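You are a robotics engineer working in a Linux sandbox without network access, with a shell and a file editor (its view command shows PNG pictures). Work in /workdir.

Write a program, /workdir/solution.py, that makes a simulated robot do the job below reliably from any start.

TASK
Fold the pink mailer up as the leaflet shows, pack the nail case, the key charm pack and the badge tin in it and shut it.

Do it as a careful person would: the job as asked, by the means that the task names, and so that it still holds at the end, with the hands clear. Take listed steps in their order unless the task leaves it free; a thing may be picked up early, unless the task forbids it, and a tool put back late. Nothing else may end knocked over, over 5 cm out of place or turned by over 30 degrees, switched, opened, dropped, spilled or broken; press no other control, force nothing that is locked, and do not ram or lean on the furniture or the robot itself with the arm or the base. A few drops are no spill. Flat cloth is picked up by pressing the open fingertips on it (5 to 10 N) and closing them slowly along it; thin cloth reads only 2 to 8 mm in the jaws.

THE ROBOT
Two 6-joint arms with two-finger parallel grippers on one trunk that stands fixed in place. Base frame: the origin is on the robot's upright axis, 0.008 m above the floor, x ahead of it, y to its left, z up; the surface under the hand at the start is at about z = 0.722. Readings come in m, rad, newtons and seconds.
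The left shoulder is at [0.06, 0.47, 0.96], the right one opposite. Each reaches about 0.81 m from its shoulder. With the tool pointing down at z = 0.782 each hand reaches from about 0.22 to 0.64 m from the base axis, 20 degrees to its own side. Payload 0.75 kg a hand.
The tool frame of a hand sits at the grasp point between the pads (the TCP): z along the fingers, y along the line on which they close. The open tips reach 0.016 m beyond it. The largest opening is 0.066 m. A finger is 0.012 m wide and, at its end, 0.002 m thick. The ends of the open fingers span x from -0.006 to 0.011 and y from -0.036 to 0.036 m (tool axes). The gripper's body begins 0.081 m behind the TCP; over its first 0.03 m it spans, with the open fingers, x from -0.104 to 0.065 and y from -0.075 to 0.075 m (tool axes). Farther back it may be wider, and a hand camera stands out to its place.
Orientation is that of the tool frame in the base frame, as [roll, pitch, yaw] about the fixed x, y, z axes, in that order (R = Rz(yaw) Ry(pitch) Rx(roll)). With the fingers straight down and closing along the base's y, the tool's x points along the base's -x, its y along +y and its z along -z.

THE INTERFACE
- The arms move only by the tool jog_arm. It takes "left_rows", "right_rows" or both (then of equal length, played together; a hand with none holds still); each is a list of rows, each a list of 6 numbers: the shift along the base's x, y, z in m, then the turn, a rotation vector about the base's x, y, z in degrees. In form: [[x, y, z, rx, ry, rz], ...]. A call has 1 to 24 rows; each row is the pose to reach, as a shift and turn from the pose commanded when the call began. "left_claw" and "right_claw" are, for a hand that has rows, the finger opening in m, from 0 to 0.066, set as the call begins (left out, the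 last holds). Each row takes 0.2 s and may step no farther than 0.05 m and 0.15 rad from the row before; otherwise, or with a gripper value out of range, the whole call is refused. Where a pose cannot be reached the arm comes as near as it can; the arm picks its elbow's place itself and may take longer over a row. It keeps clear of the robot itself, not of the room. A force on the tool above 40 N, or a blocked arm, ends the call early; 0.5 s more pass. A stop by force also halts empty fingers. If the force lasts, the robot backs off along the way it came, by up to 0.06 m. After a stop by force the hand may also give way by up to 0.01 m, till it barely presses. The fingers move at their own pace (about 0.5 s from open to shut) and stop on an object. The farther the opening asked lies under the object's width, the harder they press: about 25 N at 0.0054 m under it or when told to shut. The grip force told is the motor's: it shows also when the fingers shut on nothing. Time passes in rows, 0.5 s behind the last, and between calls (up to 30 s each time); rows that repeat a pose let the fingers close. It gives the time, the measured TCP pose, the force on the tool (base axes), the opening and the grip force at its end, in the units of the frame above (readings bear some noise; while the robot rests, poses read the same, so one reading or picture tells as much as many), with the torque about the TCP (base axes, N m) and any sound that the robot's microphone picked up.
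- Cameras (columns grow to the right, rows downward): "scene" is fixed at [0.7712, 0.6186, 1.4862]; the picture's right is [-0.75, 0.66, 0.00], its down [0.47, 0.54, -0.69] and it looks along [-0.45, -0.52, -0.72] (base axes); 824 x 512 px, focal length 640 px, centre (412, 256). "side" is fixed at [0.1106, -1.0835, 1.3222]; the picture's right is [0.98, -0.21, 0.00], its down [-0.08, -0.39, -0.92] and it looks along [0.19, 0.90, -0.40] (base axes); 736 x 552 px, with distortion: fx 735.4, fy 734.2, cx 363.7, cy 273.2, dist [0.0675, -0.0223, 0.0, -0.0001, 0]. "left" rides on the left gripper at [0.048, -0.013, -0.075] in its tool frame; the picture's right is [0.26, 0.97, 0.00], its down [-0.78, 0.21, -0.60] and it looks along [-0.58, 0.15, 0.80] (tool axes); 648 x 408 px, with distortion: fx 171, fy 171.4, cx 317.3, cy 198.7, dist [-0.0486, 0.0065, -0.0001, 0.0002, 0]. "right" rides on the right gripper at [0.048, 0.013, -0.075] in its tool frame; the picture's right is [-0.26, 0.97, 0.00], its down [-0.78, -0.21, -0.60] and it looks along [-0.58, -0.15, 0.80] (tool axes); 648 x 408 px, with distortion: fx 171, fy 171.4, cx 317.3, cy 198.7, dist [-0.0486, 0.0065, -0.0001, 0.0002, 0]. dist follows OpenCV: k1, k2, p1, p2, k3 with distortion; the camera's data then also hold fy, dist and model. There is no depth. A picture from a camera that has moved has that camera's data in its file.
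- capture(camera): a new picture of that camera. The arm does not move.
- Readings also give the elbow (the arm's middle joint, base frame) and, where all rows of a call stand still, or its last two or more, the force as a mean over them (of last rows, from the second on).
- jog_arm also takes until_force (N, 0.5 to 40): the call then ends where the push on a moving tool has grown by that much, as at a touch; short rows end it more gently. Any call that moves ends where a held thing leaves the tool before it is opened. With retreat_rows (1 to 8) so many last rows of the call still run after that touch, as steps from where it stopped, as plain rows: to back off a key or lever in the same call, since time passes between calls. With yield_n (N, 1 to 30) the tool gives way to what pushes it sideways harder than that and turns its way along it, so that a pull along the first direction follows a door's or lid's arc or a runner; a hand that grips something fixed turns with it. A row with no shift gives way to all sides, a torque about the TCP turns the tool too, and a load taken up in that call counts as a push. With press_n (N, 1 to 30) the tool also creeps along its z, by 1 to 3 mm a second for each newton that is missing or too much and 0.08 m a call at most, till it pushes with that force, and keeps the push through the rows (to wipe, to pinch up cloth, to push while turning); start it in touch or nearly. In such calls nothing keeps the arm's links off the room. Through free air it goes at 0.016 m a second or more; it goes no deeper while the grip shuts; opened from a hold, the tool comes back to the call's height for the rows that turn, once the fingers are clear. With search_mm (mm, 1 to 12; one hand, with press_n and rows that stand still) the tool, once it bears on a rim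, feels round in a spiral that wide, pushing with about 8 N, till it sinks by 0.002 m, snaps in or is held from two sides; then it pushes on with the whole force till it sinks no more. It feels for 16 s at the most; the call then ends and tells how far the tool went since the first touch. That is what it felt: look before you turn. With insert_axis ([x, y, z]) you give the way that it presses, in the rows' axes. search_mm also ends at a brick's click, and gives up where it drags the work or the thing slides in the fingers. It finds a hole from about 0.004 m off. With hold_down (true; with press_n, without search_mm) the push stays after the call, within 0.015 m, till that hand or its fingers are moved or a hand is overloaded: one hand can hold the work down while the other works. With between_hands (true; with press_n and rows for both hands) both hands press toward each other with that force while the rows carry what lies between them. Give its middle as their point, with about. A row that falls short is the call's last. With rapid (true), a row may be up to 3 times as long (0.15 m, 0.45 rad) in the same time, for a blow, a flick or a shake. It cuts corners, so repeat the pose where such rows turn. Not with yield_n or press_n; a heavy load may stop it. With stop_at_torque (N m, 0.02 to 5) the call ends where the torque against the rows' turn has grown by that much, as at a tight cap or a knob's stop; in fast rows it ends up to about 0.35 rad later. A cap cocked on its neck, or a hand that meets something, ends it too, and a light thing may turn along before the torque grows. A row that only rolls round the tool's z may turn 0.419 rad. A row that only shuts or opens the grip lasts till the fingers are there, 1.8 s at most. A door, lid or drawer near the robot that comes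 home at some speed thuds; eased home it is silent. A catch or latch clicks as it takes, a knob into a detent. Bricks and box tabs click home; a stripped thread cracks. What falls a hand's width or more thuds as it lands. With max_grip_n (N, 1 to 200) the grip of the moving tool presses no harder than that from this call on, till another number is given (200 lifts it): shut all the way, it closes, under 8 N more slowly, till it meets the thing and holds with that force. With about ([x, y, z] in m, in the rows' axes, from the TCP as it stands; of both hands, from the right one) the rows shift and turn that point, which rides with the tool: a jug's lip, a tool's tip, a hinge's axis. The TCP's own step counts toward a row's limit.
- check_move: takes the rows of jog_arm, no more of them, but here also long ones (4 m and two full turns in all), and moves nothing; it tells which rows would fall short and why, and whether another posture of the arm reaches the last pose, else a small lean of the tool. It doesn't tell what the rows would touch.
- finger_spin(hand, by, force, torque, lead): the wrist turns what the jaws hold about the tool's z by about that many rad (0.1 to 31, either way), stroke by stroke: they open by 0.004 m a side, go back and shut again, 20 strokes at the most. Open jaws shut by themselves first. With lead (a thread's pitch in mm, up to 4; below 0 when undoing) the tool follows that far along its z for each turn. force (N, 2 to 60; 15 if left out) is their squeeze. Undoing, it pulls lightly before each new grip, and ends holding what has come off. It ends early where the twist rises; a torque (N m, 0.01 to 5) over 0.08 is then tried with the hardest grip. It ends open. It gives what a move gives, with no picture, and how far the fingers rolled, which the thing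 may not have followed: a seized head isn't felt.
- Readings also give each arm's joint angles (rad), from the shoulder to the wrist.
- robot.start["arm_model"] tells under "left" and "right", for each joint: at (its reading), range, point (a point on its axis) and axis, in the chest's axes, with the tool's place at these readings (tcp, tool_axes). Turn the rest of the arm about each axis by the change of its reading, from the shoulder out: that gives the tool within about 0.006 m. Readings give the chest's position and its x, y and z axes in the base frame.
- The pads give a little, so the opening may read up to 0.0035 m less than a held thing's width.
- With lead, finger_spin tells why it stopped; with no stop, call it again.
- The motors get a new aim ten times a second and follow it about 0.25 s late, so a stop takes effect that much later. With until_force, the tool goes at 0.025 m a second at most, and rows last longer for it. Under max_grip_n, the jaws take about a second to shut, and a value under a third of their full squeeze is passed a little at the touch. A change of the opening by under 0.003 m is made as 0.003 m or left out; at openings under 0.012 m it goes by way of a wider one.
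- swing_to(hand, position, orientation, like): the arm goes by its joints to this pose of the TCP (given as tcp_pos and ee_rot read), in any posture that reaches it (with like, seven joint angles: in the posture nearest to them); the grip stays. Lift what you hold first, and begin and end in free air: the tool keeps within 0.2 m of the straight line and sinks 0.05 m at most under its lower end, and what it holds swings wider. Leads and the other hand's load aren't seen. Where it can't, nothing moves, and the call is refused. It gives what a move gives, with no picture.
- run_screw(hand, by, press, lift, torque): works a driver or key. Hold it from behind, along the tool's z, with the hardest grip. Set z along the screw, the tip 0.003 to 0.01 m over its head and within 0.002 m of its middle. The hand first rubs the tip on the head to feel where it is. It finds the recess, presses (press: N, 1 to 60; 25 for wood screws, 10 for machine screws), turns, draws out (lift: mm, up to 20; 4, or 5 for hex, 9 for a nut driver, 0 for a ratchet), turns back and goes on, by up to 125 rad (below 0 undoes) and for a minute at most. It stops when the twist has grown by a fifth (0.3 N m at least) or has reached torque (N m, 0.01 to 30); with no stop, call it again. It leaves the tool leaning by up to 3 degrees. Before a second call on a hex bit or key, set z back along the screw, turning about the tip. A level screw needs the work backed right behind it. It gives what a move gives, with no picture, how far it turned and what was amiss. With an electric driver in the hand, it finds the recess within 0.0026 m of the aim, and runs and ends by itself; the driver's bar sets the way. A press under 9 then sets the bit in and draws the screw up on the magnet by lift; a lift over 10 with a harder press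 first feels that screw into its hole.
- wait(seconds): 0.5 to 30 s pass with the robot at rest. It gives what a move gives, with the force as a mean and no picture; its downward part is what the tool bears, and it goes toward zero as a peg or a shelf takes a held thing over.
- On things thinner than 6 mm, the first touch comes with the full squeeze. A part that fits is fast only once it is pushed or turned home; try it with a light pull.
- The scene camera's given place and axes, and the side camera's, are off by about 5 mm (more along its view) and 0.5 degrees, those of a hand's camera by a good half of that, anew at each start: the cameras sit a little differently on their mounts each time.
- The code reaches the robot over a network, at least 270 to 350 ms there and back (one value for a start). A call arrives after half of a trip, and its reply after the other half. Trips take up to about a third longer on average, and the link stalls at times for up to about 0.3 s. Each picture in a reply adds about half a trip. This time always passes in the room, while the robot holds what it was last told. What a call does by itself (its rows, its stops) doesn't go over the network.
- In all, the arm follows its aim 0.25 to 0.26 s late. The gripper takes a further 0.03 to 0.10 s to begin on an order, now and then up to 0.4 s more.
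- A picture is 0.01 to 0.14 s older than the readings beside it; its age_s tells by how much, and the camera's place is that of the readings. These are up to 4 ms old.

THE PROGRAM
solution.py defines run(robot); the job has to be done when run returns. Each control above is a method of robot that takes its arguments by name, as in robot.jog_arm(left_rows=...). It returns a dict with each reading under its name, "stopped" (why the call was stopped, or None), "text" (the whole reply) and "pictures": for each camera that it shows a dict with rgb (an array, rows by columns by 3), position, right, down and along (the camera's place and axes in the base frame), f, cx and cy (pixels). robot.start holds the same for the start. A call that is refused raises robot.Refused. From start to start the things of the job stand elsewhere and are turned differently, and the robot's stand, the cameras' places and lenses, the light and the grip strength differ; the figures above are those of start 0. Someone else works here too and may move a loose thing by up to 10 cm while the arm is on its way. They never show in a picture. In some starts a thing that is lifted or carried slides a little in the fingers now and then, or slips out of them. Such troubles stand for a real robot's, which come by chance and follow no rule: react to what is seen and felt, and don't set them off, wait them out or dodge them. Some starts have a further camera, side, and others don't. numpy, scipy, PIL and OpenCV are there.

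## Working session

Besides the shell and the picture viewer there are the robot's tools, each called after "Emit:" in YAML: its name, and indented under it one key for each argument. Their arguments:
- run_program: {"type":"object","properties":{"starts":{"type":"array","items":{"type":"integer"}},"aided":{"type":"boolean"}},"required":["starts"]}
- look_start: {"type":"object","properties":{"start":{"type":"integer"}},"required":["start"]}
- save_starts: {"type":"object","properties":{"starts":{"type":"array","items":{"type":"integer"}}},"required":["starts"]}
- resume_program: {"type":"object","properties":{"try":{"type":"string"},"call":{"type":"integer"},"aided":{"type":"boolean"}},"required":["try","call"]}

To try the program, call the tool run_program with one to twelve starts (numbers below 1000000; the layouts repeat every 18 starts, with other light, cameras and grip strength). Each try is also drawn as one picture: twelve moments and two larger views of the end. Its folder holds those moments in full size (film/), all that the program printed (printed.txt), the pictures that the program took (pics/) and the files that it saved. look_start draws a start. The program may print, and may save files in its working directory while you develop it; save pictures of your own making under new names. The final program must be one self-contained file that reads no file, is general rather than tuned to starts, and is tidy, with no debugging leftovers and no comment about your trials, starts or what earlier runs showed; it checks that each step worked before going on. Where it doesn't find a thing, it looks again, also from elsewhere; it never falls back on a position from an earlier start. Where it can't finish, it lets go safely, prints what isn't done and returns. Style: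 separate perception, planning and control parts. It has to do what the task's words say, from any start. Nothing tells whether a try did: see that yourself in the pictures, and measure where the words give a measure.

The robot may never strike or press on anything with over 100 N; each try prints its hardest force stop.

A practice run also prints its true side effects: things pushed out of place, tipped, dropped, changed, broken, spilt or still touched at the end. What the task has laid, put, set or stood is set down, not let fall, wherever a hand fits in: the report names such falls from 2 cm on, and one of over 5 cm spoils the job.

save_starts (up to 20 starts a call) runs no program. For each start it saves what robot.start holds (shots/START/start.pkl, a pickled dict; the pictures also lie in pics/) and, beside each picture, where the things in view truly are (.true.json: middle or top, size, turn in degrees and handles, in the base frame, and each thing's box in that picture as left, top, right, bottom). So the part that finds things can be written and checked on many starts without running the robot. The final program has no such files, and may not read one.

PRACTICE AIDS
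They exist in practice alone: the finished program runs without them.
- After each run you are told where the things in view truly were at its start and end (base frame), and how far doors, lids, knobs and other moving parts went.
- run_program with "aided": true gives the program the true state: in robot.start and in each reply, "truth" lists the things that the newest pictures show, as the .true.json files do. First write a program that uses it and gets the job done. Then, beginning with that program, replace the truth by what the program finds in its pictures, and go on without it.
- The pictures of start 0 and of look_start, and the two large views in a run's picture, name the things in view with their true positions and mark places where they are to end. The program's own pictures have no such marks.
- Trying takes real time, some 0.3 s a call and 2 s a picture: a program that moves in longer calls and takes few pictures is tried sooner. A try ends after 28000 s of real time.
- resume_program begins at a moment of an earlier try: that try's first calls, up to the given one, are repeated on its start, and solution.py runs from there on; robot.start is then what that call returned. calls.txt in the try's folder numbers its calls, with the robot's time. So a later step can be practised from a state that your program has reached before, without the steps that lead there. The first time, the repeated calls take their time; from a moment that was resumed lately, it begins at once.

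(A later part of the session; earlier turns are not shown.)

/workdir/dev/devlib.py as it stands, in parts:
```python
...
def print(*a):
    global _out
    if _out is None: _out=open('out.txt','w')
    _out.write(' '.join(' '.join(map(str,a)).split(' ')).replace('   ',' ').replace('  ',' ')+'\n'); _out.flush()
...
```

```bash
cd /workdir && cat src/60_job.py dev/devlib.py dev/s1.py; cat /tmp/t.py
```

```text
# ----------------------------------------------------------------------------
# The job, step by step
# ----------------------------------------------------------------------------

OTHER = {"left": "right", "right": "left"}


class Job:

    def __init__(self, rig):
        self.rig = rig
        self.frame = None
        self.folds = {}

    def side(self, hand):
        return Side(self.frame, hand)

    def mark(self, label):
        pass

    def locate(self):
        pass

    def rest_pose(self, hand, jaw=V):
        return self.side(hand).pose((-20, 270, 150), leaning(20), jaw)

    def approach(self, hand, pose, claw, back=0, up=0):
        """Comes from the hand's own side to a pose that lies back and up from the given one."""
        near = backed_off(pose, back, up)
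        rest = self.rest_pose(hand)[0]
        over = (np.r_[near[0][:2], max(near[0][2], rest[2] - 0.04)], pose[1])
        self.rig.travel({hand: [(rest, pose[1]), over, near]}, {hand: claw})

    def leave(self, hand, back=0, up=0, claw=None):
        """Lets go and goes back to the hand's own side."""
        arm = self.rig[hand]
        if arm.push.any():
            self.rig.press({hand: 0})
        if claw is not None:
            self.rig.claw(hand, claw)
        near = backed_off(arm.aimed, back, up)
        rest = self.rest_pose(hand)[0]
        over = (np.r_[near[0][:2], max(near[0][2], rest[2] - 0.04)], near[1])
        self.rig.move({hand: [near, over, (rest, near[1])]})

    def hold_down(self, hand, u, v, lean=30, width=50):
        """Sets both fingertips on the flat card and keeps pressing."""
        pose = self.side(hand).pose((u, v, CARD - 0.5 + 5 * sin(lean)), leaning(lean), U)
        self.approach(hand, pose, width, back=50)
        self.rig.move({hand: backed_off(pose, up=6)})
        self.rig.move({hand: pose}, 0.02)
        self.rig.press({hand: 18})

    def pry(self, hand, edge, outward, length, angle, jaw):
        """Lifts a flat flap by a fingertip that is set on the table and pushed against its cut edge."""
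        rig, arm, side = self.rig, self.rig[hand], self.side(hand)
        crease = np.r_[edge, 0] - outward * length
        back = UP * cos(12) + outward * sin(12)

        def touch(radius, turn, width, up=0):
            place = crease + radius * (outward * cos(turn) + UP * sin(turn)) + UP * up
            return side.pose(place, back, jaw, (jaw @ outward) * width / 2)

        self.approach(hand, touch(length + 4, 0, 40), 40, up=7)
        rig.move({hand: touch(length + 4, 0, 40)}, 0.02)
        rig.press({hand: 3})
        for width in (29, 24, 20, 16):
            rig.claw(hand, width)
            self.mark("load")
            if arm.squeeze > 1.2:
                break
        arm.push = np.zeros(3)
        radius = length + 4 - (40 - width) / 2 - 2
        least = radius - 14
        for rise in (0, 2.5, 5, 8, 12, 16, 21, 27, 34, 42, 50, 58, 66, 76, 88, 100):
            turn = min(np.degrees(rise / length), angle)
            rig.move({hand: touch(radius, turn, width)}, 0.02)
            self.mark(f"pry {turn:.0f} {radius - length:.0f}")
            radius = max(least, radius - np.clip(2.2 - arm.squeeze, -2, 2) * (0.6 if rise < 5 else 1.5))
            if turn == angle:
                break
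        rig.move({hand: touch(length + 12, turn * 0.85, width)}, 0.05)
        rig.move({hand: touch(length + 16, turn * 0.45, width)}, 0.1)

    def slide(self, goal, hands=HANDS):
        """Takes the mailer along to a new place with the hands that hold it."""
        steps = int(abs(goal.heading - self.frame.heading) / 6) + 1
        frames = [self.frame.toward(goal, (k + 1) / steps) for k in range(steps)]
        self.rig.move({h: [f.pose(self.frame.local(self.rig[h].aimed[0]), self.frame.axes.T @ self.rig[h].aimed[1])
                           for f in frames] for h in hands}, 0.05, 0.3)
        self.frame = goal

    def raise_back_wall(self, goal):
        rig = self.rig
        self.hold_down("right", -15, 60, width=OPEN)
        self.pry("left", (76, 149.5), V, 54.5, 70, V)
        self.mark("ear pried")
        self.locate()
        side = self.side("left")
        grip = back_ear_grip(side, 0, 44)
        rig.move({"left": backed_off(grip, 45, -4)}, claws={"left": 30})
        rig.move({"left": grip}, 0.06)
        rig.claw("left", 0)
        self.mark("ear gripped")
        rig.move({"left": [back_ear_grip(side, a, np.interp(a, (20, 70), (44, 0))) for a in range(10, 71, 10)]},
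                 turn_speed=0.4)
        self.mark("back 70")
        self.slide(goal)
        self.mark("slid")
        self.leave("right", back=70)
        stroke = back_wall_stroke(self.side("right"), np.arange(104, 157, 6.5))
        self.approach("right", backed_off(stroke[0], 75), 0)
        rig.move({"left": [back_ear_grip(self.side("left"), a, e) for a, e in ((80, -15), (90, -15), (104, 0))]},
                 turn_speed=0.4)
        self.mark("back 104")
        rig.move({"right": [(stroke[0][0] + goal.axes @ U * 0.02, stroke[0][1]), stroke[0]]}, 0.08)
        rig.move({"right": stroke[1:4], "left": [back_ear_grip(self.side("left"), a, 0) for a in (110, 117, 123)]}, 0.03)
        self.mark("back 123")
        self.leave("left", back=50, claw=30)
        self.mark("let go")
        rig.move({"right": stroke[4:]}, 0.04, dwell=5)
        self.mark("back 156")
        rig.move({"right": stroke[::-1] + [(stroke[0][0] + goal.axes @ U * 0.03, stroke[0][1])]}, 0.06)
        self.leave("right", back=110)
        self.mark("back done")

    def grip_front_wall(self, hand, start):
        rig, side = self.rig, self.side(hand)
        angles = np.linspace(start - 15, 72, 6)
        path = [front_wall_grip(side, a, np.interp(a, (40, 70), (50, 38)), max(a, 58), -20) for a in angles]
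        self.approach(hand, path[0], 40, back=35)
        rig.move({hand: path}, 0.06)
        rig.move({hand: front_wall_grip(side, 72)}, 0.06, claws={hand: 0}, dwell=2)
        rig.press({hand: 8})

    def raise_front_wall(self):
        self.hold_down("right", 5, 70, lean=38, width=40)
        self.pry("left", (-LID_U, 40), -U, WALL, 65, U)
        self.mark("front pried")
        self.leave("right", back=70)

    def fold_ears(self, hand):
        for wall in ("front", "back"):
            path = ear_stroke(self.side(hand), wall, self.folds[wall], np.arange(-20, 141, 20))
            self.approach(hand, path[0], 0, back=45)
            self.rig.move({hand: path}, 0.08)
            self.mark(wall + " ear pushed")
            self.rig.move({hand: path[-2:-4:-1] + [backed_off(path[-4], 60)]})
            self.mark(wall + " ear")

    def roll_side(self, hand):
        rig, other = self.rig, OTHER[hand]
        self.pry(hand, (0, 229), V, 85, 55, -V)
        self.mark("side pried")
        self.locate()
        side = self.side(hand)
        first = side_wall_touch(side, 10, 0, 52)
        rig.move({hand: [backed_off(first, 50, -10), backed_off(first, 25, -15)]}, claws={hand: 0})
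        rig.move({hand: [side_wall_touch(side, a, 0, 52 - a / 20) for a in range(10, 81, 10)]}, 0.08)
        self.mark("side 80")
        rig.claw(hand, OPEN)
        rig.move({hand: [side_wall_touch(side, a, OPEN) for a in range(110, 151, 10)]}, 0.06)
        self.mark("side 150")
        rig.move({other: [front_wall_grip(self.side(other), a) for a in (81, 90)]}, 0.03)
        rig.move({hand: [side_wall_touch(side, a, OPEN) for a in range(160, 201, 10)]}, 0.06)
        self.mark("side 200")
        for turn, width in ((210, 52), (225, 44), (238, 36), (250, 27), (260, 18)):
            rig.move({hand: side_wall_touch(side, turn, width)}, 0.04, claws={hand: width})
            self.mark(f"side {turn}")
        rig.move({hand: side_wall_touch(side, 270, 11)}, 0.04, claws={hand: 0}, dwell=2)
        self.mark("side shut")



# ---------------- development aids ----------------
import pickle, os, traceback
np.set_printoptions(precision=1,suppress=True,linewidth=170)
_out=None
def print(*a):
    global _out
    if _out is None: _out=open('out.txt','w')
    _out.write(' '.join(' '.join(map(str,a)).split(' ')).replace('   ',' ').replace('  ',' ')+'\n'); _out.flush()
class Spy:
    def __init__(s,robot):
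        s.robot=robot; s.start=robot.start; s.Refused=robot.Refused; s.log=[('start',{},robot.start)]; s.T={}; s.n=0; s.take(robot.start)
    def take(s,r):
        s.fresh={t['name']:t for t in r.get('truth',[])}; s.T.update(s.fresh)
    def __getattr__(s,k):
        def f(**kw):
            r=getattr(s.robot,k)(**kw); s.n+=1; s.log.append((k,kw,r)); s.take(r)
            extra=[l for l in r['text'].split('\n') if not l.startswith(('time_s','left_','right_','chest','left joints','right joints','stops so','taken'))]
            if extra: print('NOTE',s.n,extra)
            if k=='capture': cv2.imwrite(f"c{s.n:03d}_{kw['camera']}.png",r['pictures'][kw['camera']]['rgb'][...,::-1])
            return r
        return f
    def save(s): pickle.dump(s.log,open('log.pkl','wb'))
    def frame(s):
        m=s.T['pink mailer']; return Frame(np.r_[m['centre'][:2],m['foot_top_z'][0]],m['yaw']+90)
    def angles(s):
        m=s.T.get('pink mailer',{})
        return f"{m.get('centre')} y{m.get('yaw',0)+90} t{m.get('tilt')} "+' '.join(''.join(w[0] for w in n.split()[2:])+('=' if n in s.fresh else '~')+f"{t['now']:.0f}" for n,t in sorted(s.T.items()) if 'now' in t and abs(t['now'])>0.5)
def checkpoint(spy,rig,tag,**k):
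    st=dict(arms={h:dict(vars(a)) for h,a in rig.arms.items()},T=spy.T,n=spy.n,**k)
    pickle.dump(st,open(f'ck_{tag}.pkl','wb')); print('CHECKPOINT',tag,'call',spy.n)
def restore(spy,rig):
    import base64
    st=pickle.loads(base64.b64decode(STATE))
    for h in HANDS: vars(rig[h]).update(st['arms'][h])
    spy.T=st['T']; spy.n=st['n']
    return st
def run(robot):
    spy=Spy(robot)
    try: main(spy)
    except Exception: print(traceback.format_exc())
    finally: spy.save()
CAL=[((60,40,130),(0,0,0)),((130,110,100),(-35,-10,0)),((40,60,100),(-45,0,40)),((60,160,120),(0,20,70)),((60,30,120),(-20,-15,-50)),((80,200,90),(10,-10,30))]
def devcal(spy,rig):
    F=spy.frame()
    for h in HANDS: rig.anchor(h)
    park={h:(np.array([0.33,SIDE[h]*0.36,0.98]),DOWN) for h in HANDS}
    rig.move(park,0.22)
    fits=[];mounts={}
    for h,s in SIDE.items():
        for (u,v,z),(a,b,c) in CAL:
            try: rig.move({h:(F.origin+np.array([u,v*s,z])*MM,rx(a*s)@ry(b)@rz(c*s)@DOWN)},0.22,dwell=2)
            except Trouble as e: print(e); continue
            view=rig.look(h); m=fit_mount(view,rig[h].width); mounts[h]=max(m,mounts.get(h,m),key=lambda e:e[2]); H,n=fit_camera_to_blank(view,F); fits.append((view,H))
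        rig.move({h:park[h]},0.22)
    x,F2,err=solve_calibration(fits,mounts,F)
    for h,c in zip(HANDS,x): rig[h].offset,rig[h].mount=c
    print('cal',err,[(m[0][:3]*1000,m[2]) for m in mounts.values()],x[:,1,:3].ravel()*1000)
    checkpoint(spy,rig,'cal',F=(F2.origin,F2.heading))
    return F2
exec(open('/workdir/dev/sim.py').read())
class SJ(Job):
    show=();quiet=('pry ','load')
    def mark(s,l):
        if not l.startswith(s.quiet): s.rig.robot.say(l,l in s.show)
    def locate(s,*a,**k): s.frame=s.rig.robot.frame();s.folds=s.rig.robot.folds()
_j=Arm.joints
def joints(s,p):
    r=_j(s,p)
    if r is None:
        q=inverse(s.hand,p[0]-p[1]@TIP,p[1]);joints.bad=None if q is None else np.degrees(q)
    return r
Arm.joints=joints;joints.bad=0
def go(sim,fn,show=()):
    j=SJ(Rig(sim));j.locate();j.show=show
    try: fn(j)
    except Trouble as e:
        import traceback;print('TROUBLE',e,joints.bad,[f'{f.name}:{f.lineno}' for f in traceback.extract_tb(e.__traceback__)][1:]);sim.say('end',1)
    if sim.shots: sim.save()
    return j
exec(open('/workdir/dev/s1.py').read())
def f(j):
    j.raise_back_wall(Frame((.38,0,TZ),0)); j.locate(); j.raise_front_wall(); j.locate(); j.grip_front_wall('left',j.folds['front']); j.mark('front held');j.locate()
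    j.fold_ears('right'); j.roll_side('right')
go(Sim((.33,0,0)),f,('back 123','front pried','front held','side 150','side shut'))
```

```bash
cd /workdir && cat dev/sim.py dev/pre.py dev/mont.py dev/o; ls start0/pics shots/0 shots/0/pics runs view
```

```text
# own rough surrogate (measured geometry) for choreography / collision checks
exec(open('/workdir/dev/pre.py').read())
import mujoco
from scipy.spatial import ConvexHull
SAG[:]=0;FRICTION[:]=0;FRICTION_BY_LOAD[:]=0
TZ=.725
def box(x,y,z): return [(a,b,c) for a in x for b in y for c in z]
class Sim:
    class Refused(Exception): pass
    def __init__(s,at=(.38,0,0),rest={},mu_f=1.0,mu_c=.5,kk=.9,items=[]):
        s.mesh={};J=lambda v:' '.join(f'{x:.6g}' for x in np.ravel(v))
        def geom(name,pts,extra):
            s.mesh[name]=np.array(pts,float)*MM;return f'<geom name="{name}" type="mesh" mesh="{name}" {extra}/>'
        def panel(n,pp):
            par,pt,ax,out=PANELS[n]
            g=geom(n,[(u-pt[0],v-pt[1],z) for u,v in out for z in(-1.5,1.5)],f'density="170" friction="{mu_c}"')
            j=f'<joint name="{n}" axis="{ax[0]} {ax[1]} 0" range="-1 3.1" damping="0.002" armature="2e-5"/>' if par else '<freejoint/>'
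            pos=f'pos="{J(np.r_[np.subtract(pt,pp),0]*MM)}"' if par else f'pos="{at[0]} {at[1]} {TZ+.0015}" euler="0 0 {np.radians(at[2])}"'
            return f'<body name="{n}" {pos}>{j}{g}'+''.join(panel(c,pt) for c in PANELS if PANELS[c][0]==n)+'</body>'
        def arm(h):
            b=2 if h=='left' else 4;e=f'contype="{b}" conaffinity="{7-b}" mass="0.08" friction="{mu_f}"'
            def link(i,pos,ax): return f'<body pos="{J(pos)}" gravcomp="1"><joint name="{h}{i}" axis="{ax}" damping="{STIFFNESS[i]*.08}" armature=".03"/><inertial pos="0 0 0" mass=".1" diaginertia="1e-3 1e-3 1e-3"/>'
            x=link(0,shoulder(h),'0 0 1')+link(1,[0]*3,'0 1 0')+link(2,(UPPER_ARM[0],0,.3),'0 1 0')+geom(h+' forearm',box((-22,22),(-25,25),(0,300)),e)+link(3,[0]*3,'0 0 1')+link(4,(0,0,.3),'0 1 0')+link(5,(0,0,WRIST_TO_TCP),'0 0 1')
            c=-13*SIDE[h]
            for n,p in dict(rail=box((-25,25),(-75,75),(-81,-105)),cam=box((45,65),(c-12,c+12),(-72,-100))+box((25,),(c,),(-90,)),bracket=box((-104,),(-22,22),(-98,))+box((-114,),(-22,22),(-120,))+box((-70,-25),(-22,22),(-118,-138)),motor=box((-27,27),(-35,35),(-105,-215))).items(): x+=geom(f'{h} {n}',p,e)
            for k,g in enumerate((1,-1)):
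                x+=f'<body gravcomp="1"><joint name="{h}f{k}" type="slide" axis="0 {g} 0" range="0 .033" damping="150" armature=".3"/>'+geom(f'{h} finger{k}',box((-2,8.7),(0,2*g),(16,))+box((-25,29),(5*g,28*g),(-45,)),e)+geom(f'{h} root{k}',box((-22,22),(5*g,28*g),(-45,))+box((-22,22),(5*g,42*g),(-81,)),e)+'</body>'
            return x+'</body>'*6
        w=panel('base',0)+arm('left')+arm('right')+geom('platform',box((-100,150),(-600,600),(780,833)),'')
        for k,(p,sz) in enumerate(items): w+=f'<body pos="{J(p)}"><freejoint/>'+geom(f'item{k}',box(*[(-a/2,a/2) for a in sz]),'mass=".04"')+'</body>'
        act=''.join(f'<position joint="{h}{i}" kp="{STIFFNESS[i]}"/>' for h in HANDS for i in range(6))+''.join(f'<position joint="{h}f0" kp="18000" forcerange="-50 50"/>' for h in HANDS)
        xml=f'<mujoco><compiler angle="radian"/><option timestep="0.001" integrator="implicitfast" cone="elliptic" impratio="10"/><default><geom solref=".003 1" solimp=".95 .97 .001"/></default><asset>'+''.join(f'<mesh name="{n}" vertex="{J(p)}"/>' for n,p in s.mesh.items())+f'</asset><worldbody><geom name="table" type="plane" size="2 2 1" pos="0 0 {TZ}" friction="{mu_c}"/>{w}</worldbody><equality>'+''.join(f'<joint joint1="{h}f0" joint2="{h}f1" solref=".003 1"/>' for h in HANDS)+''.join(f'<joint joint1="{h} {n}" polycoef="1.5708 0 0 0 0" active="false" solref=".003 1"/>' for h in HANDS for n in('outer','top','inner'))+f'</equality><actuator>{act}</actuator></mujoco>'
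        s.m=m=mujoco.MjModel.from_xml_string(xml);s.d=d=mujoco.MjData(m)
        s.names=list(PANELS)[1:];s.adr=np.array([m.joint(n).qposadr[0] for n in s.names])
        for n in s.names:
            o=np.array(PANELS[n][3])@np.abs(PANELS[n][2]);m.joint(n).stiffness[0]=kk*np.ptp(o)*MM
            m.qpos_spring[m.joint(n).qposadr]=d.joint(n).qpos[:]=np.radians(rest.get(n,0))
        s.cmd={}
        for k,h in enumerate(HANDS):
            s.cmd[h]=(np.array([.33,SIDE[h]*.33,.98]),DOWN);d.ctrl[6*k:6*k+6]=q=inverse(h,*s.cmd[h]);d.ctrl[12+k]=.033
            for i in range(6): d.joint(f'{h}{i}').qpos[0]=q[i]
            for i in range(2): d.joint(f'{h}f{i}').qpos[0]=.033
        s.hits={};s.shots=[];s.n=0;s.step();s.start=s.reply()
    def step(s):
        m,d=s.m,s.d;mujoco.mj_step(m,d,20);a=d.qpos[s.adr];r=m.qpos_spring[s.adr]
        m.qpos_spring[s.adr]=np.minimum(np.maximum(r+(a-r)*.02/300,.55*(a-.14)),a+.52)
        for k,h in enumerate(HANDS):
            if all(abs(d.joint(f'{h} {n}').qpos[0]-1.57)<t for n,t in(('outer',.12),('top',.6),('inner',.6))) and d.joint(h+' top').qpos[0]+d.joint(h+' inner').qpos[0]>3.08: d.eq_active[2+3*k:5+3*k]=1
        f=np.zeros(6)
        for i,(g1,g2) in enumerate(zip(d.contact.geom1,d.contact.geom2)):
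            if max(m.geom_contype[g1],m.geom_contype[g2])>1:
                mujoco.mj_contactForce(m,d,i,f);k=(g1,g2);s.hits[k]=max(s.hits.get(k,0),f[0])
    def reply(s):
        r=dict(stopped=None,text='',time_s=s.d.time)
        for k,h in enumerate(HANDS):
            q=np.array([s.d.joint(f'{h}{i}').qpos[0] for i in range(6)]);p,R=forward(h,q)
            r.update({h+'_tcp_pos':p,h+'_ee_rot':Rotation.from_matrix(R).as_euler('xyz'),h+'_grip_width':2*s.d.joint(h+'f0').qpos[0],h+'_finger_force':abs(s.d.actuator_force[12+k])/2,h+'_ft_force':-np.linalg.lstsq(jacobian(h,q).T,s.d.actuator_force[6*k:6*k+6],rcond=None)[0][:3]})
        return r
    def jog_arm(s,**kw):
        s.n+=1;c0=dict(s.cmd);d=s.d
        for k,h in enumerate(HANDS):
            if h+'_claw' in kw: d.ctrl[12+k]=kw[h+'_claw']/2 if kw[h+'_claw']>0 else -.003
            if h+'_rows' in kw and 'max_grip_n' in kw: g=2*min(25,kw['max_grip_n']);s.m.actuator_forcerange[12+k]=(-g,g)
        for i in range(len(kw.get('left_rows') or kw['right_rows'])):
            a=d.ctrl.copy();b=a.copy()
            for k,h in enumerate(HANDS):
                if h+'_rows' in kw:
                    row=np.array(kw[h+'_rows'][i]);s.cmd[h]=(c0[h][0]+row[:3],exp_rot(np.radians(row[3:]))@c0[h][1]);b[6*k:6*k+6]=inverse(h,*s.cmd[h])
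            for t in range(1,11): d.ctrl[:]=a+(b-a)*t/10;s.step()
        return s.wait(.6)
    def wait(s,seconds):
        for _ in range(int(seconds*50)): s.step()
        return s.reply()
    def frame(s):
        b=s.d.body('base');return Frame(np.r_[b.xpos[:2],TZ],np.degrees(np.arctan2(b.xmat[3],b.xmat[0])))
    def folds(s): return dict(zip(s.names,np.degrees(s.d.qpos[s.adr])))
    def say(s,tag='',shot=False):
        F=s.frame();ab=lambda n:''.join(w[0] for w in n.split()) if ' ' in n else n
        nm=lambda g:s.m.geom(g).name.replace('left ','L').replace('right ','R').replace('finger','f')
        print(f'{tag} t{s.d.time:.0f} ({F.origin[0]*1000:.0f},{F.origin[1]*1000:.0f},{F.heading:.0f}) tilt{np.degrees(np.arccos(min(1,s.d.body("base").xmat[8]))):.0f}',*[f'{ab(n)}={a:.0f}' for n,a in s.folds().items() if abs(a-getattr(s,'old',{}).get(n,0))>1.5],'|',*[f'{nm(a)}/{nm(b)}:{f:.0f}' for (a,b),f in s.hits.items() if f>.2]);s.hits={};s.old=s.folds()
        if shot: s.shot(tag)
    def shot(s,tag,views=((-90,12),(180,35))):
        for az,el in views:
            R=(rz(az)@ry(-el))[:,[1,2,0]];c=s.frame().origin+[0,0,.08];im=np.full((250,320,3),235,np.uint8);Z=np.full((250,320),-9.);yy,xx=np.mgrid[:250,:320]
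            for n,p in s.mesh.items():
                if n=='platform' and abs(az)>120: continue
                b=s.m.geom(n).bodyid[0];P=(p@s.d.xmat[b].reshape(3,3).T+s.d.xpos[b]-c)@R*[600,-600,1]+[160,140,0];H=ConvexHull(p)
                for t,e in zip(H.simplices,H.equations):
                    nn=e[:3]@s.d.xmat[b].reshape(3,3).T@R
                    if nn[2]<.02: continue
                    k=cv2.fillConvexPoly(np.zeros((250,320),np.uint8),np.int32(P[t,:2]*16),1,shift=4)>0;co=np.linalg.lstsq(np.c_[P[t,:2],[1]*3],P[t,2],rcond=None)[0];z=np.minimum(co[0]*xx+co[1]*yy+co[2],P[t,2].max());k&=z>Z;Z[k]=z[k]
                    col=np.array(((190,150,255),(150,190,255),(230,150,220))[list(PANELS).index(n)%3] if n in PANELS else (130,100,70) if 'left' in n else (70,120,70));im[k]=col*(.65+.35*nn@unit(np.array([.4,.7,.6])))
            cv2.putText(im,tag,(3,12),0,.45,(0,0,0));s.shots.append(im)
    def save(s): montage(s.shots,4,'/workdir/view/a.png')
import sys,pickle,glob,json,time,numpy as np
exec(''.join(open(f).read() for f in sorted(glob.glob('/workdir/src/*.py'))))
np.set_printoptions(precision=1,suppress=True,linewidth=170)
sys.path.insert(0,'/workdir/dev')
from mont import montage
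def logviews(d,names=HANDS):
    log=pickle.load(open(d+'/log.pkl','rb'));last=log[0][2]
    for i,(k,kw,r) in enumerate(log):
        if k!='capture': last=r;continue
        h=kw['camera']
        if h in names:
            v=View(r['pictures'][h],h);v.n=i;v.truth=r.get('truth')
            if h in HANDS: a=Arm(h,last);v.ride(a);v.width=a.width
            yield v
import sys,glob,cv2,numpy as np
def montage(ims,cols,out,labels=None):
    h=max(i.shape[0] for i in ims);w=max(i.shape[1] for i in ims)
    M=np.zeros((h*((len(ims)+cols-1)//cols),w*cols,3),np.uint8)
    for k,i in enumerate(ims):
        y,x=k//cols*h,k%cols*w
        M[y:y+i.shape[0],x:x+i.shape[1]]=i
        if labels: cv2.putText(M,labels[k],(x+3,y+14),0,0.5,(0,255,255),1,cv2.LINE_AA)
    cv2.imwrite(out,M)
if __name__=='__main__':
    cols=int(sys.argv[1]);sc=float(sys.argv[2]);fs=sys.argv[3:]
    crop=None
    if ',' in fs[0]: crop=list(map(int,fs[0].split(',')));fs=fs[1:]
    ims=[cv2.imread(f) for f in fs]
    if crop: ims=[i[crop[1]:crop[3],crop[0]:crop[2]] for i in ims]
    ims=[cv2.resize(i,None,fx=sc,fy=sc,interpolation=cv2.INTER_AREA if sc<1 else cv2.INTER_CUBIC) for i in ims]
    montage(ims,cols,'/workdir/view/a.png',[f.split('/')[-3][-9:]+' '+f.split('/')[-1][:-4] for f in fs])
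#!/bin/bash
cd /workdir; n=$(ls runs | tail -1 | cut -c1-3); for d in runs/${n}_*; do echo "== $d"; cat $d/out.txt | cut -c1-${1:-220}; done
runs:
002_start0
003_start3
003_start8
004_start6
005_start11
006_start1
006_start3
006_start9
007_start11
008_start11
009_start11
010_start11
011_start11
012_start11
013_start11
014_start23
014_start29
014_start4
014_start8
015_start29

shots/0:
pics
start.pkl

shots/0/pics:
000_left.json
000_left.png
000_left.true.json
000_right.json
000_right.png
000_right.true.json
000_scene.json
000_scene.png
000_scene.true.json
000_side.json
000_side.png
000_side.true.json

start0/pics:
000_left.json
000_left.png
000_right.json
000_right.png
000_scene.json
000_scene.png
000_side.json
000_side.png

view:
a.png
leaf.png
m0.png
m1.png
ortho.png
r.png
```

View /workdir/start0/pics/000_scene.png

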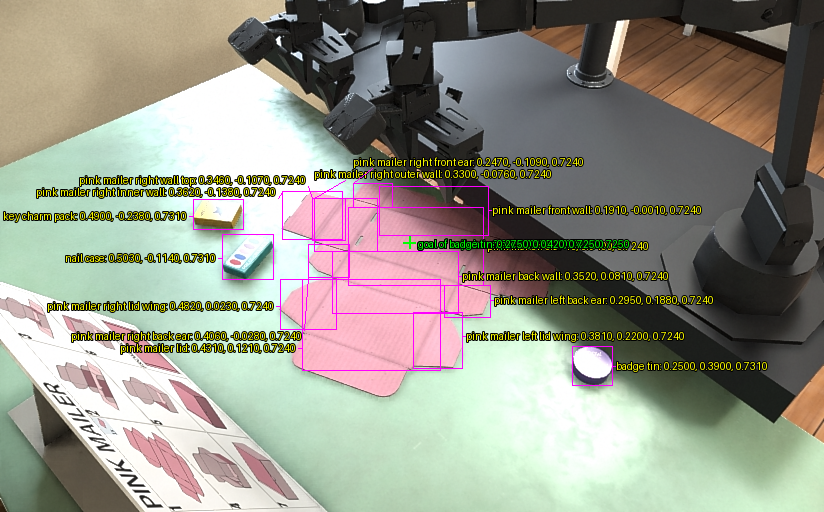

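View /workdir/start0/pics/000_side.png

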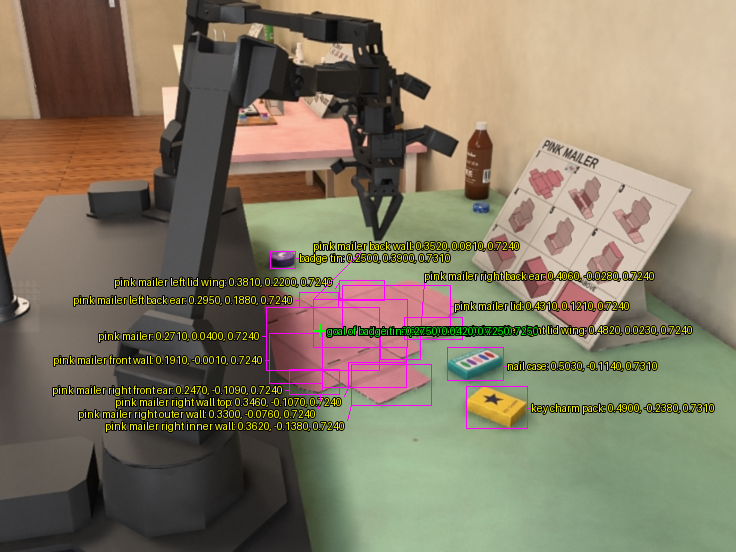

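View /workdir/view/leaf.png

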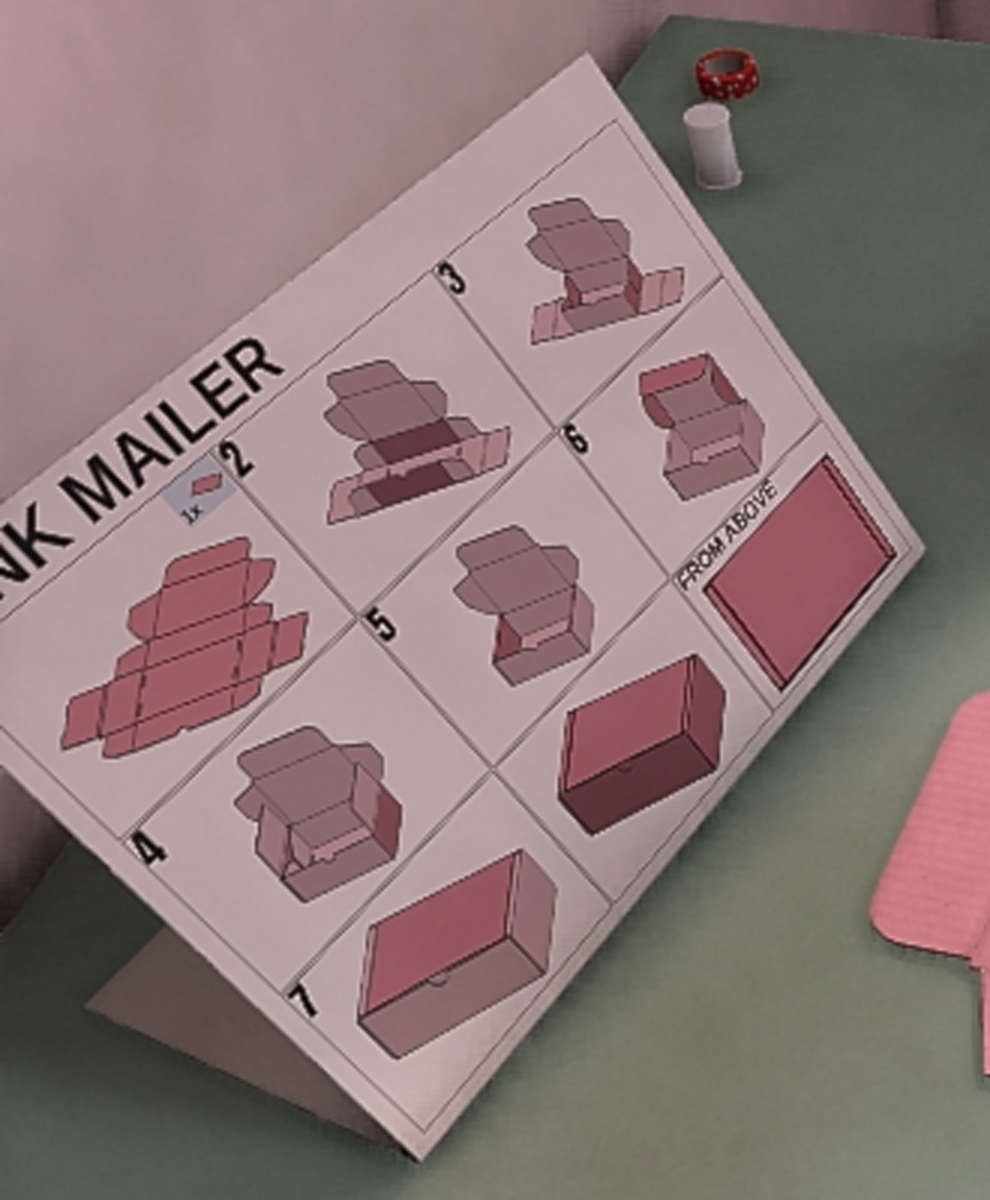

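View /workdir/view/m1.png

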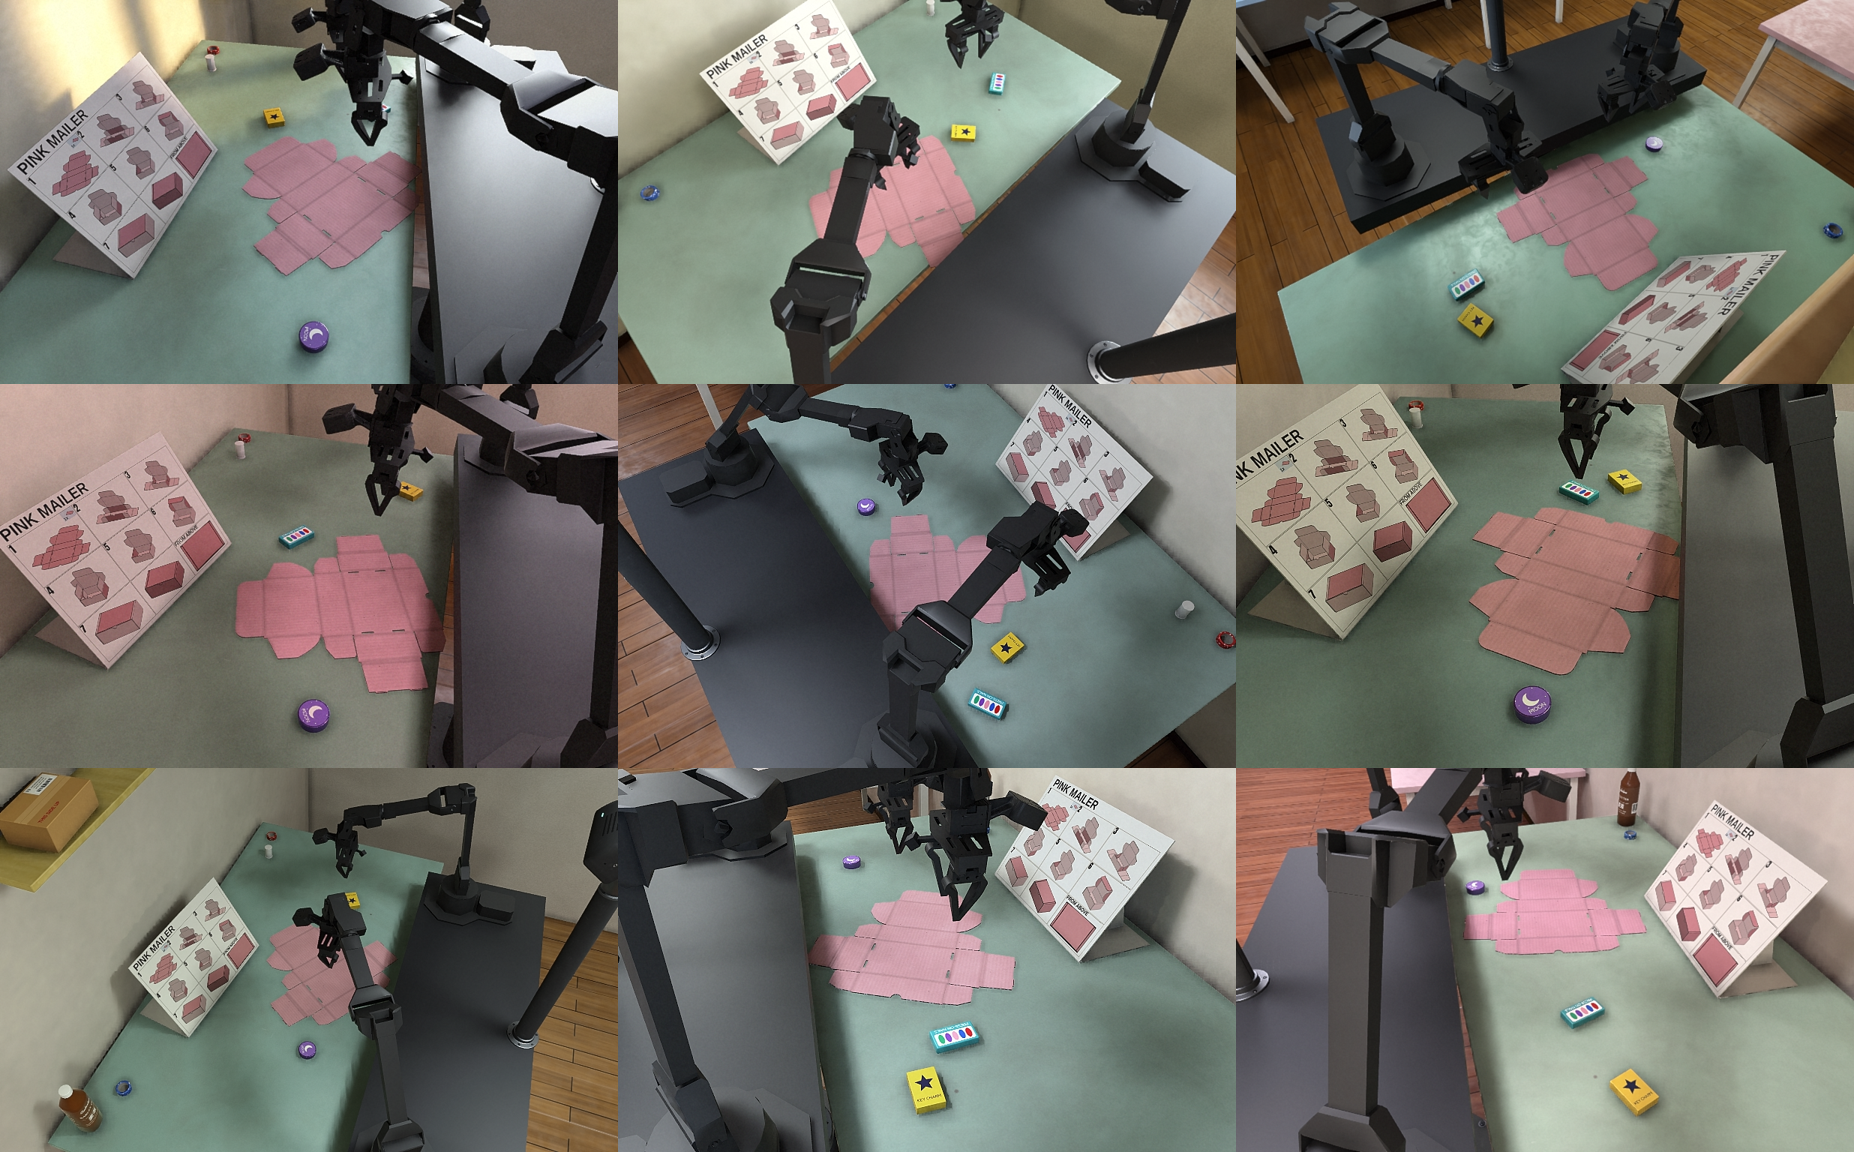

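```bash
cd /workdir && python3 -c "
import json
for t in json.load(open('shots/0/pics/000_side.true.json')) if isinstance(json.load(open('shots/0/pics/000_side.true.json')),list) else list(json.load(open('shots/0/pics/000_side.true.json')).values())[0]:
    print(json.dumps(t)[:330])
" | head -20; grep -h "~-\|=-" runs/01[2-5]*/out.txt | cut -c1-200 | head -8; cat dev/e9.py
```

```text
def main(spy):
    rig=Rig(spy); st=restore(spy,rig); F=Frame(*st['F'])
    cam=rig.look('scene'); P=np.array([0.42,-0.25,1.02]); d=unit(P-cam.place)
    z=unit(np.cross(d,[0,0,1])); z*=np.sign(z[1]); print(cam.place,d,z)
    for k,R in enumerate((np.c_[d,np.cross(z,d),z],np.c_[np.cross(d,z),d,z],np.c_[np.cross(-d,z),-d,z])):
        try:
            rig.move({'right':(P,R)},claws={'right':(.066,.066,0)[k]},dwell=2); v=rig.look('scene'); pickle.dump((vars(v),rig['right'].pose),open(f'hand{k}.pkl','wb'))
        except Trouble as e: print(e)
    rig.move({'right':F.pose((60,0,60))})
    for w in (0,.02,.04,.066): rig.move({},claws={'right':w},dwell=3); rig.look('right')
    def RP(u,v,z,R,op):
        p,RR=F.pose((u,v,z),R); return (p+RR[:,1]*op/2,RR)
    res=[]
    def show(t): res.append(f"{t}:{spy.T['pink mailer right back ear']['now']:.0f}")
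    RL=rx(-35)@ry(-15)@DOWN
    c,s=lambda a:np.cos(np.radians(a)),lambda a:np.sin(np.radians(a))
    u,vh,L,tilt,hu=85,95,54.5,12,85
    try:
        RR=rx(tilt)@DOWN; e=-vh-L
        rig.move({'left':[F.pose((hu,70,40),RL),F.pose((hu,70,12),RL)],'right':[RP(u,e-3,100,RR,.04),RP(u,e-3,7,RR,.04)]},claws={'left':0,'right':.04})
        rig.move({'left':F.pose((hu,70,4),RL),'right':RP(u,e-3,0,RR,.04)},0.02)
        rig.press({'left':12,'right':2}); rig.look('right'); rig['right'].push*=0
        op=.026
        rig.move({},claws={'right':op},dwell=2)
        def st(a): return RP(u,-vh-(L-5)*c(a),(L-5)*s(a),RR,op)
        rig.move({'right':[st(a) for a in (0,3,6,10)]},0.01); show('10')
        rig.move({'right':[st(a) for a in (20,30,45,60)]},0.03); show('60')
        rig.move({'right':RP(u,-vh-L-15,L*s(60),RR,op)},0.05,claws={'right':.066}); show('rel')
        def arc(a,r=42,o=3): return F.pose((u,-vh-r*c(a)-o*s(a),1.5+r*s(a)-o*c(a)),rx(np.interp(a,(20,90,130),(50,35,15)))@DOWN)
        rig.move({'right':[F.pose((u,e-50,60),rx(40)@DOWN),F.pose((u,e-20,8),rx(50)@DOWN),arc(10)]},claws={'right':0})
        lo=12
        for top,hold in ((100,0),(100,10),(100,20),(100,60),(100,120),(100,240)):
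            rig.move({'right':[arc(a) for a in np.linspace(lo,top,8)]},0.08); show(f' push{top}')
            if top>160: res.append(str(rig['right'].force))
            for _ in range((hold+29)//30): spy.wait(seconds=min(hold,30))
            lo=top/2-25
            rig.move({'right':[arc(a) for a in np.linspace(top,lo,8)]},0.08); show('rel')
        for _ in range(2): spy.wait(seconds=30); show('later')
    except Trouble as ex: print(ex)
    print(*res)Traceback (most recent call last):
  File "<string>", line 3, in <module>
    for t in json.load(open('shots/0/pics/000_side.true.json')) if isinstance(json.load(open('shots/0/pics/000_side.true.json')),list) else list(json.load(open('shots/0/pics/000_side.true.json')).values())[0]:
             ^^^^^^^^^^^^^^^^^^^^^^^^^^^^^^^^^^^^^^^^^^^^^^^^^^^^^^^^^^^^^^^^^^^^^^^^^^^^^^^^^^^^^^^^^^^^^^^^^^^^^^^^^^^^^^^^^^^^^^^^^^^^^^^^^^^^^^^^^^^^^^^^^^^^^^^^^^^^^^^^^^^^^^^^^^^^^^^^^^^^^^^^^^^^^^^^^^^
TypeError: 'float' object is not iterable
```

```bash
cd /workdir && python3 -c "
import json
d=json.load(open('shots/0/pics/000_side.true.json'));print({k:v for k,v in d.items() if not isinstance(v,list)})
for k,v in d.items():
  if isinstance(v,list):
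    print(k)
    for t in v[:7]: print(json.dumps(t)[:400])
    print([t['name'] for t in v])
" | head -20; cat runs/013*/out.txt runs/014_start29/out.txt runs/015*/out.txt | cut -c1-500 | tail -8
```

```text
{'time_s': 0.0}
things
{"name": "pink mailer", "centre": [0.271, 0.04, 0.724], "size": [0.196, 0.118, 0.003], "yaw": -63.0, "tilt": 0, "foot_top_z": [0.722, 0.725], "box": [266, 307, 379, 370]}
{"name": "nail case", "centre": [0.503, -0.114, 0.731], "size": [0.082, 0.044, 0.017], "yaw": -155.0, "tilt": 0, "foot_top_z": [0.722, 0.739], "box": [447, 347, 503, 380]}
{"name": "pink mailer inside", "top": [0.275, 0.042, 0.725], "size": [0.152, 0.091], "yaw": -63.0}
{"name": "key charm pack", "centre": [0.49, -0.238, 0.731], "size": [0.048, 0.07, 0.018], "yaw": 40.0, "tilt": 0, "foot_top_z": [0.722, 0.74], "box": [466, 386, 527, 428]}
{"name": "badge tin", "centre": [0.25, 0.39, 0.731], "size": [0.054, 0.054, 0.018], "yaw": -46.0, "tilt": 0, "foot_top_z": [0.722, 0.74], "box": [270, 251, 295, 268]}
{"name": "pink mailer right wall top", "centre": [0.346, -0.107, 0.724], "moves": "turns", "axis": [-0.89, -0.46, 0.0], "pivot": [0.345, -0.104, 0.724], "now": 0.0, "shut_open": [90.0, 0.0], "box": [348, 362, 406, 387]}
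{"name": "pink mailer right outer wall", "centre": [0.33, -0.076, 0.724], "moves": "turns", "axis": [-0.89, -0.46, 0.0], "pivot": [0.316, -0.048, 0.724], "now": -0.0, "shut_open": [90.0, 0.0], "box": [322, 347, 406, 387]}
['pink mailer', 'nail case', 'pink mailer inside', 'key charm pack', 'badge tin', 'pink mailer right wall top', 'pink mailer right outer wall', 'pink mailer right inner wall', 'pink mailer right front ear', 'pink mailer right back ear', 'pink mailer left lid wing', 'pink mailer lid', 'pink mailer left back ear', 'pink mailer back wall', 'pink mailer front wall', 'pink mailer right lid wing']
cal [2.5 1.8 1.2 1.6 0.9 2. 2.1 1.4 0.7 2.7 0.9 1.9]
CHECKPOINT cal call 29
10:6 60:57 rel:25 push100:95 rel:48 push100:95 rel:50 push100:95 rel:55 push150:143 rel:74 push170:163 [-12. -11.8 5.5] rel:86 push178:171 [-8.1 -9.6 5.6] rel:93 back60:60 rel:73 back30:31 rel:61 back5:8 rel:39
[ 0.1 -0.7 1.5] [ 0.4 0.7 -0.6] [-0.9 0.5 -0. ]
the right hand cannot reach [ 0.4 -0.2 1. ]
the right hand cannot reach [ 0.4 -0.2 1. ]
the right hand cannot reach [ 0.4 -0.2 1. ]
10:6 60:9 rel:9 push100:93 rel:20 push100:93 rel:19 push100:93 rel:19 push100:94 rel:18 push100:94 rel:19 push100:92 rel:19 later:17 later:17
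```

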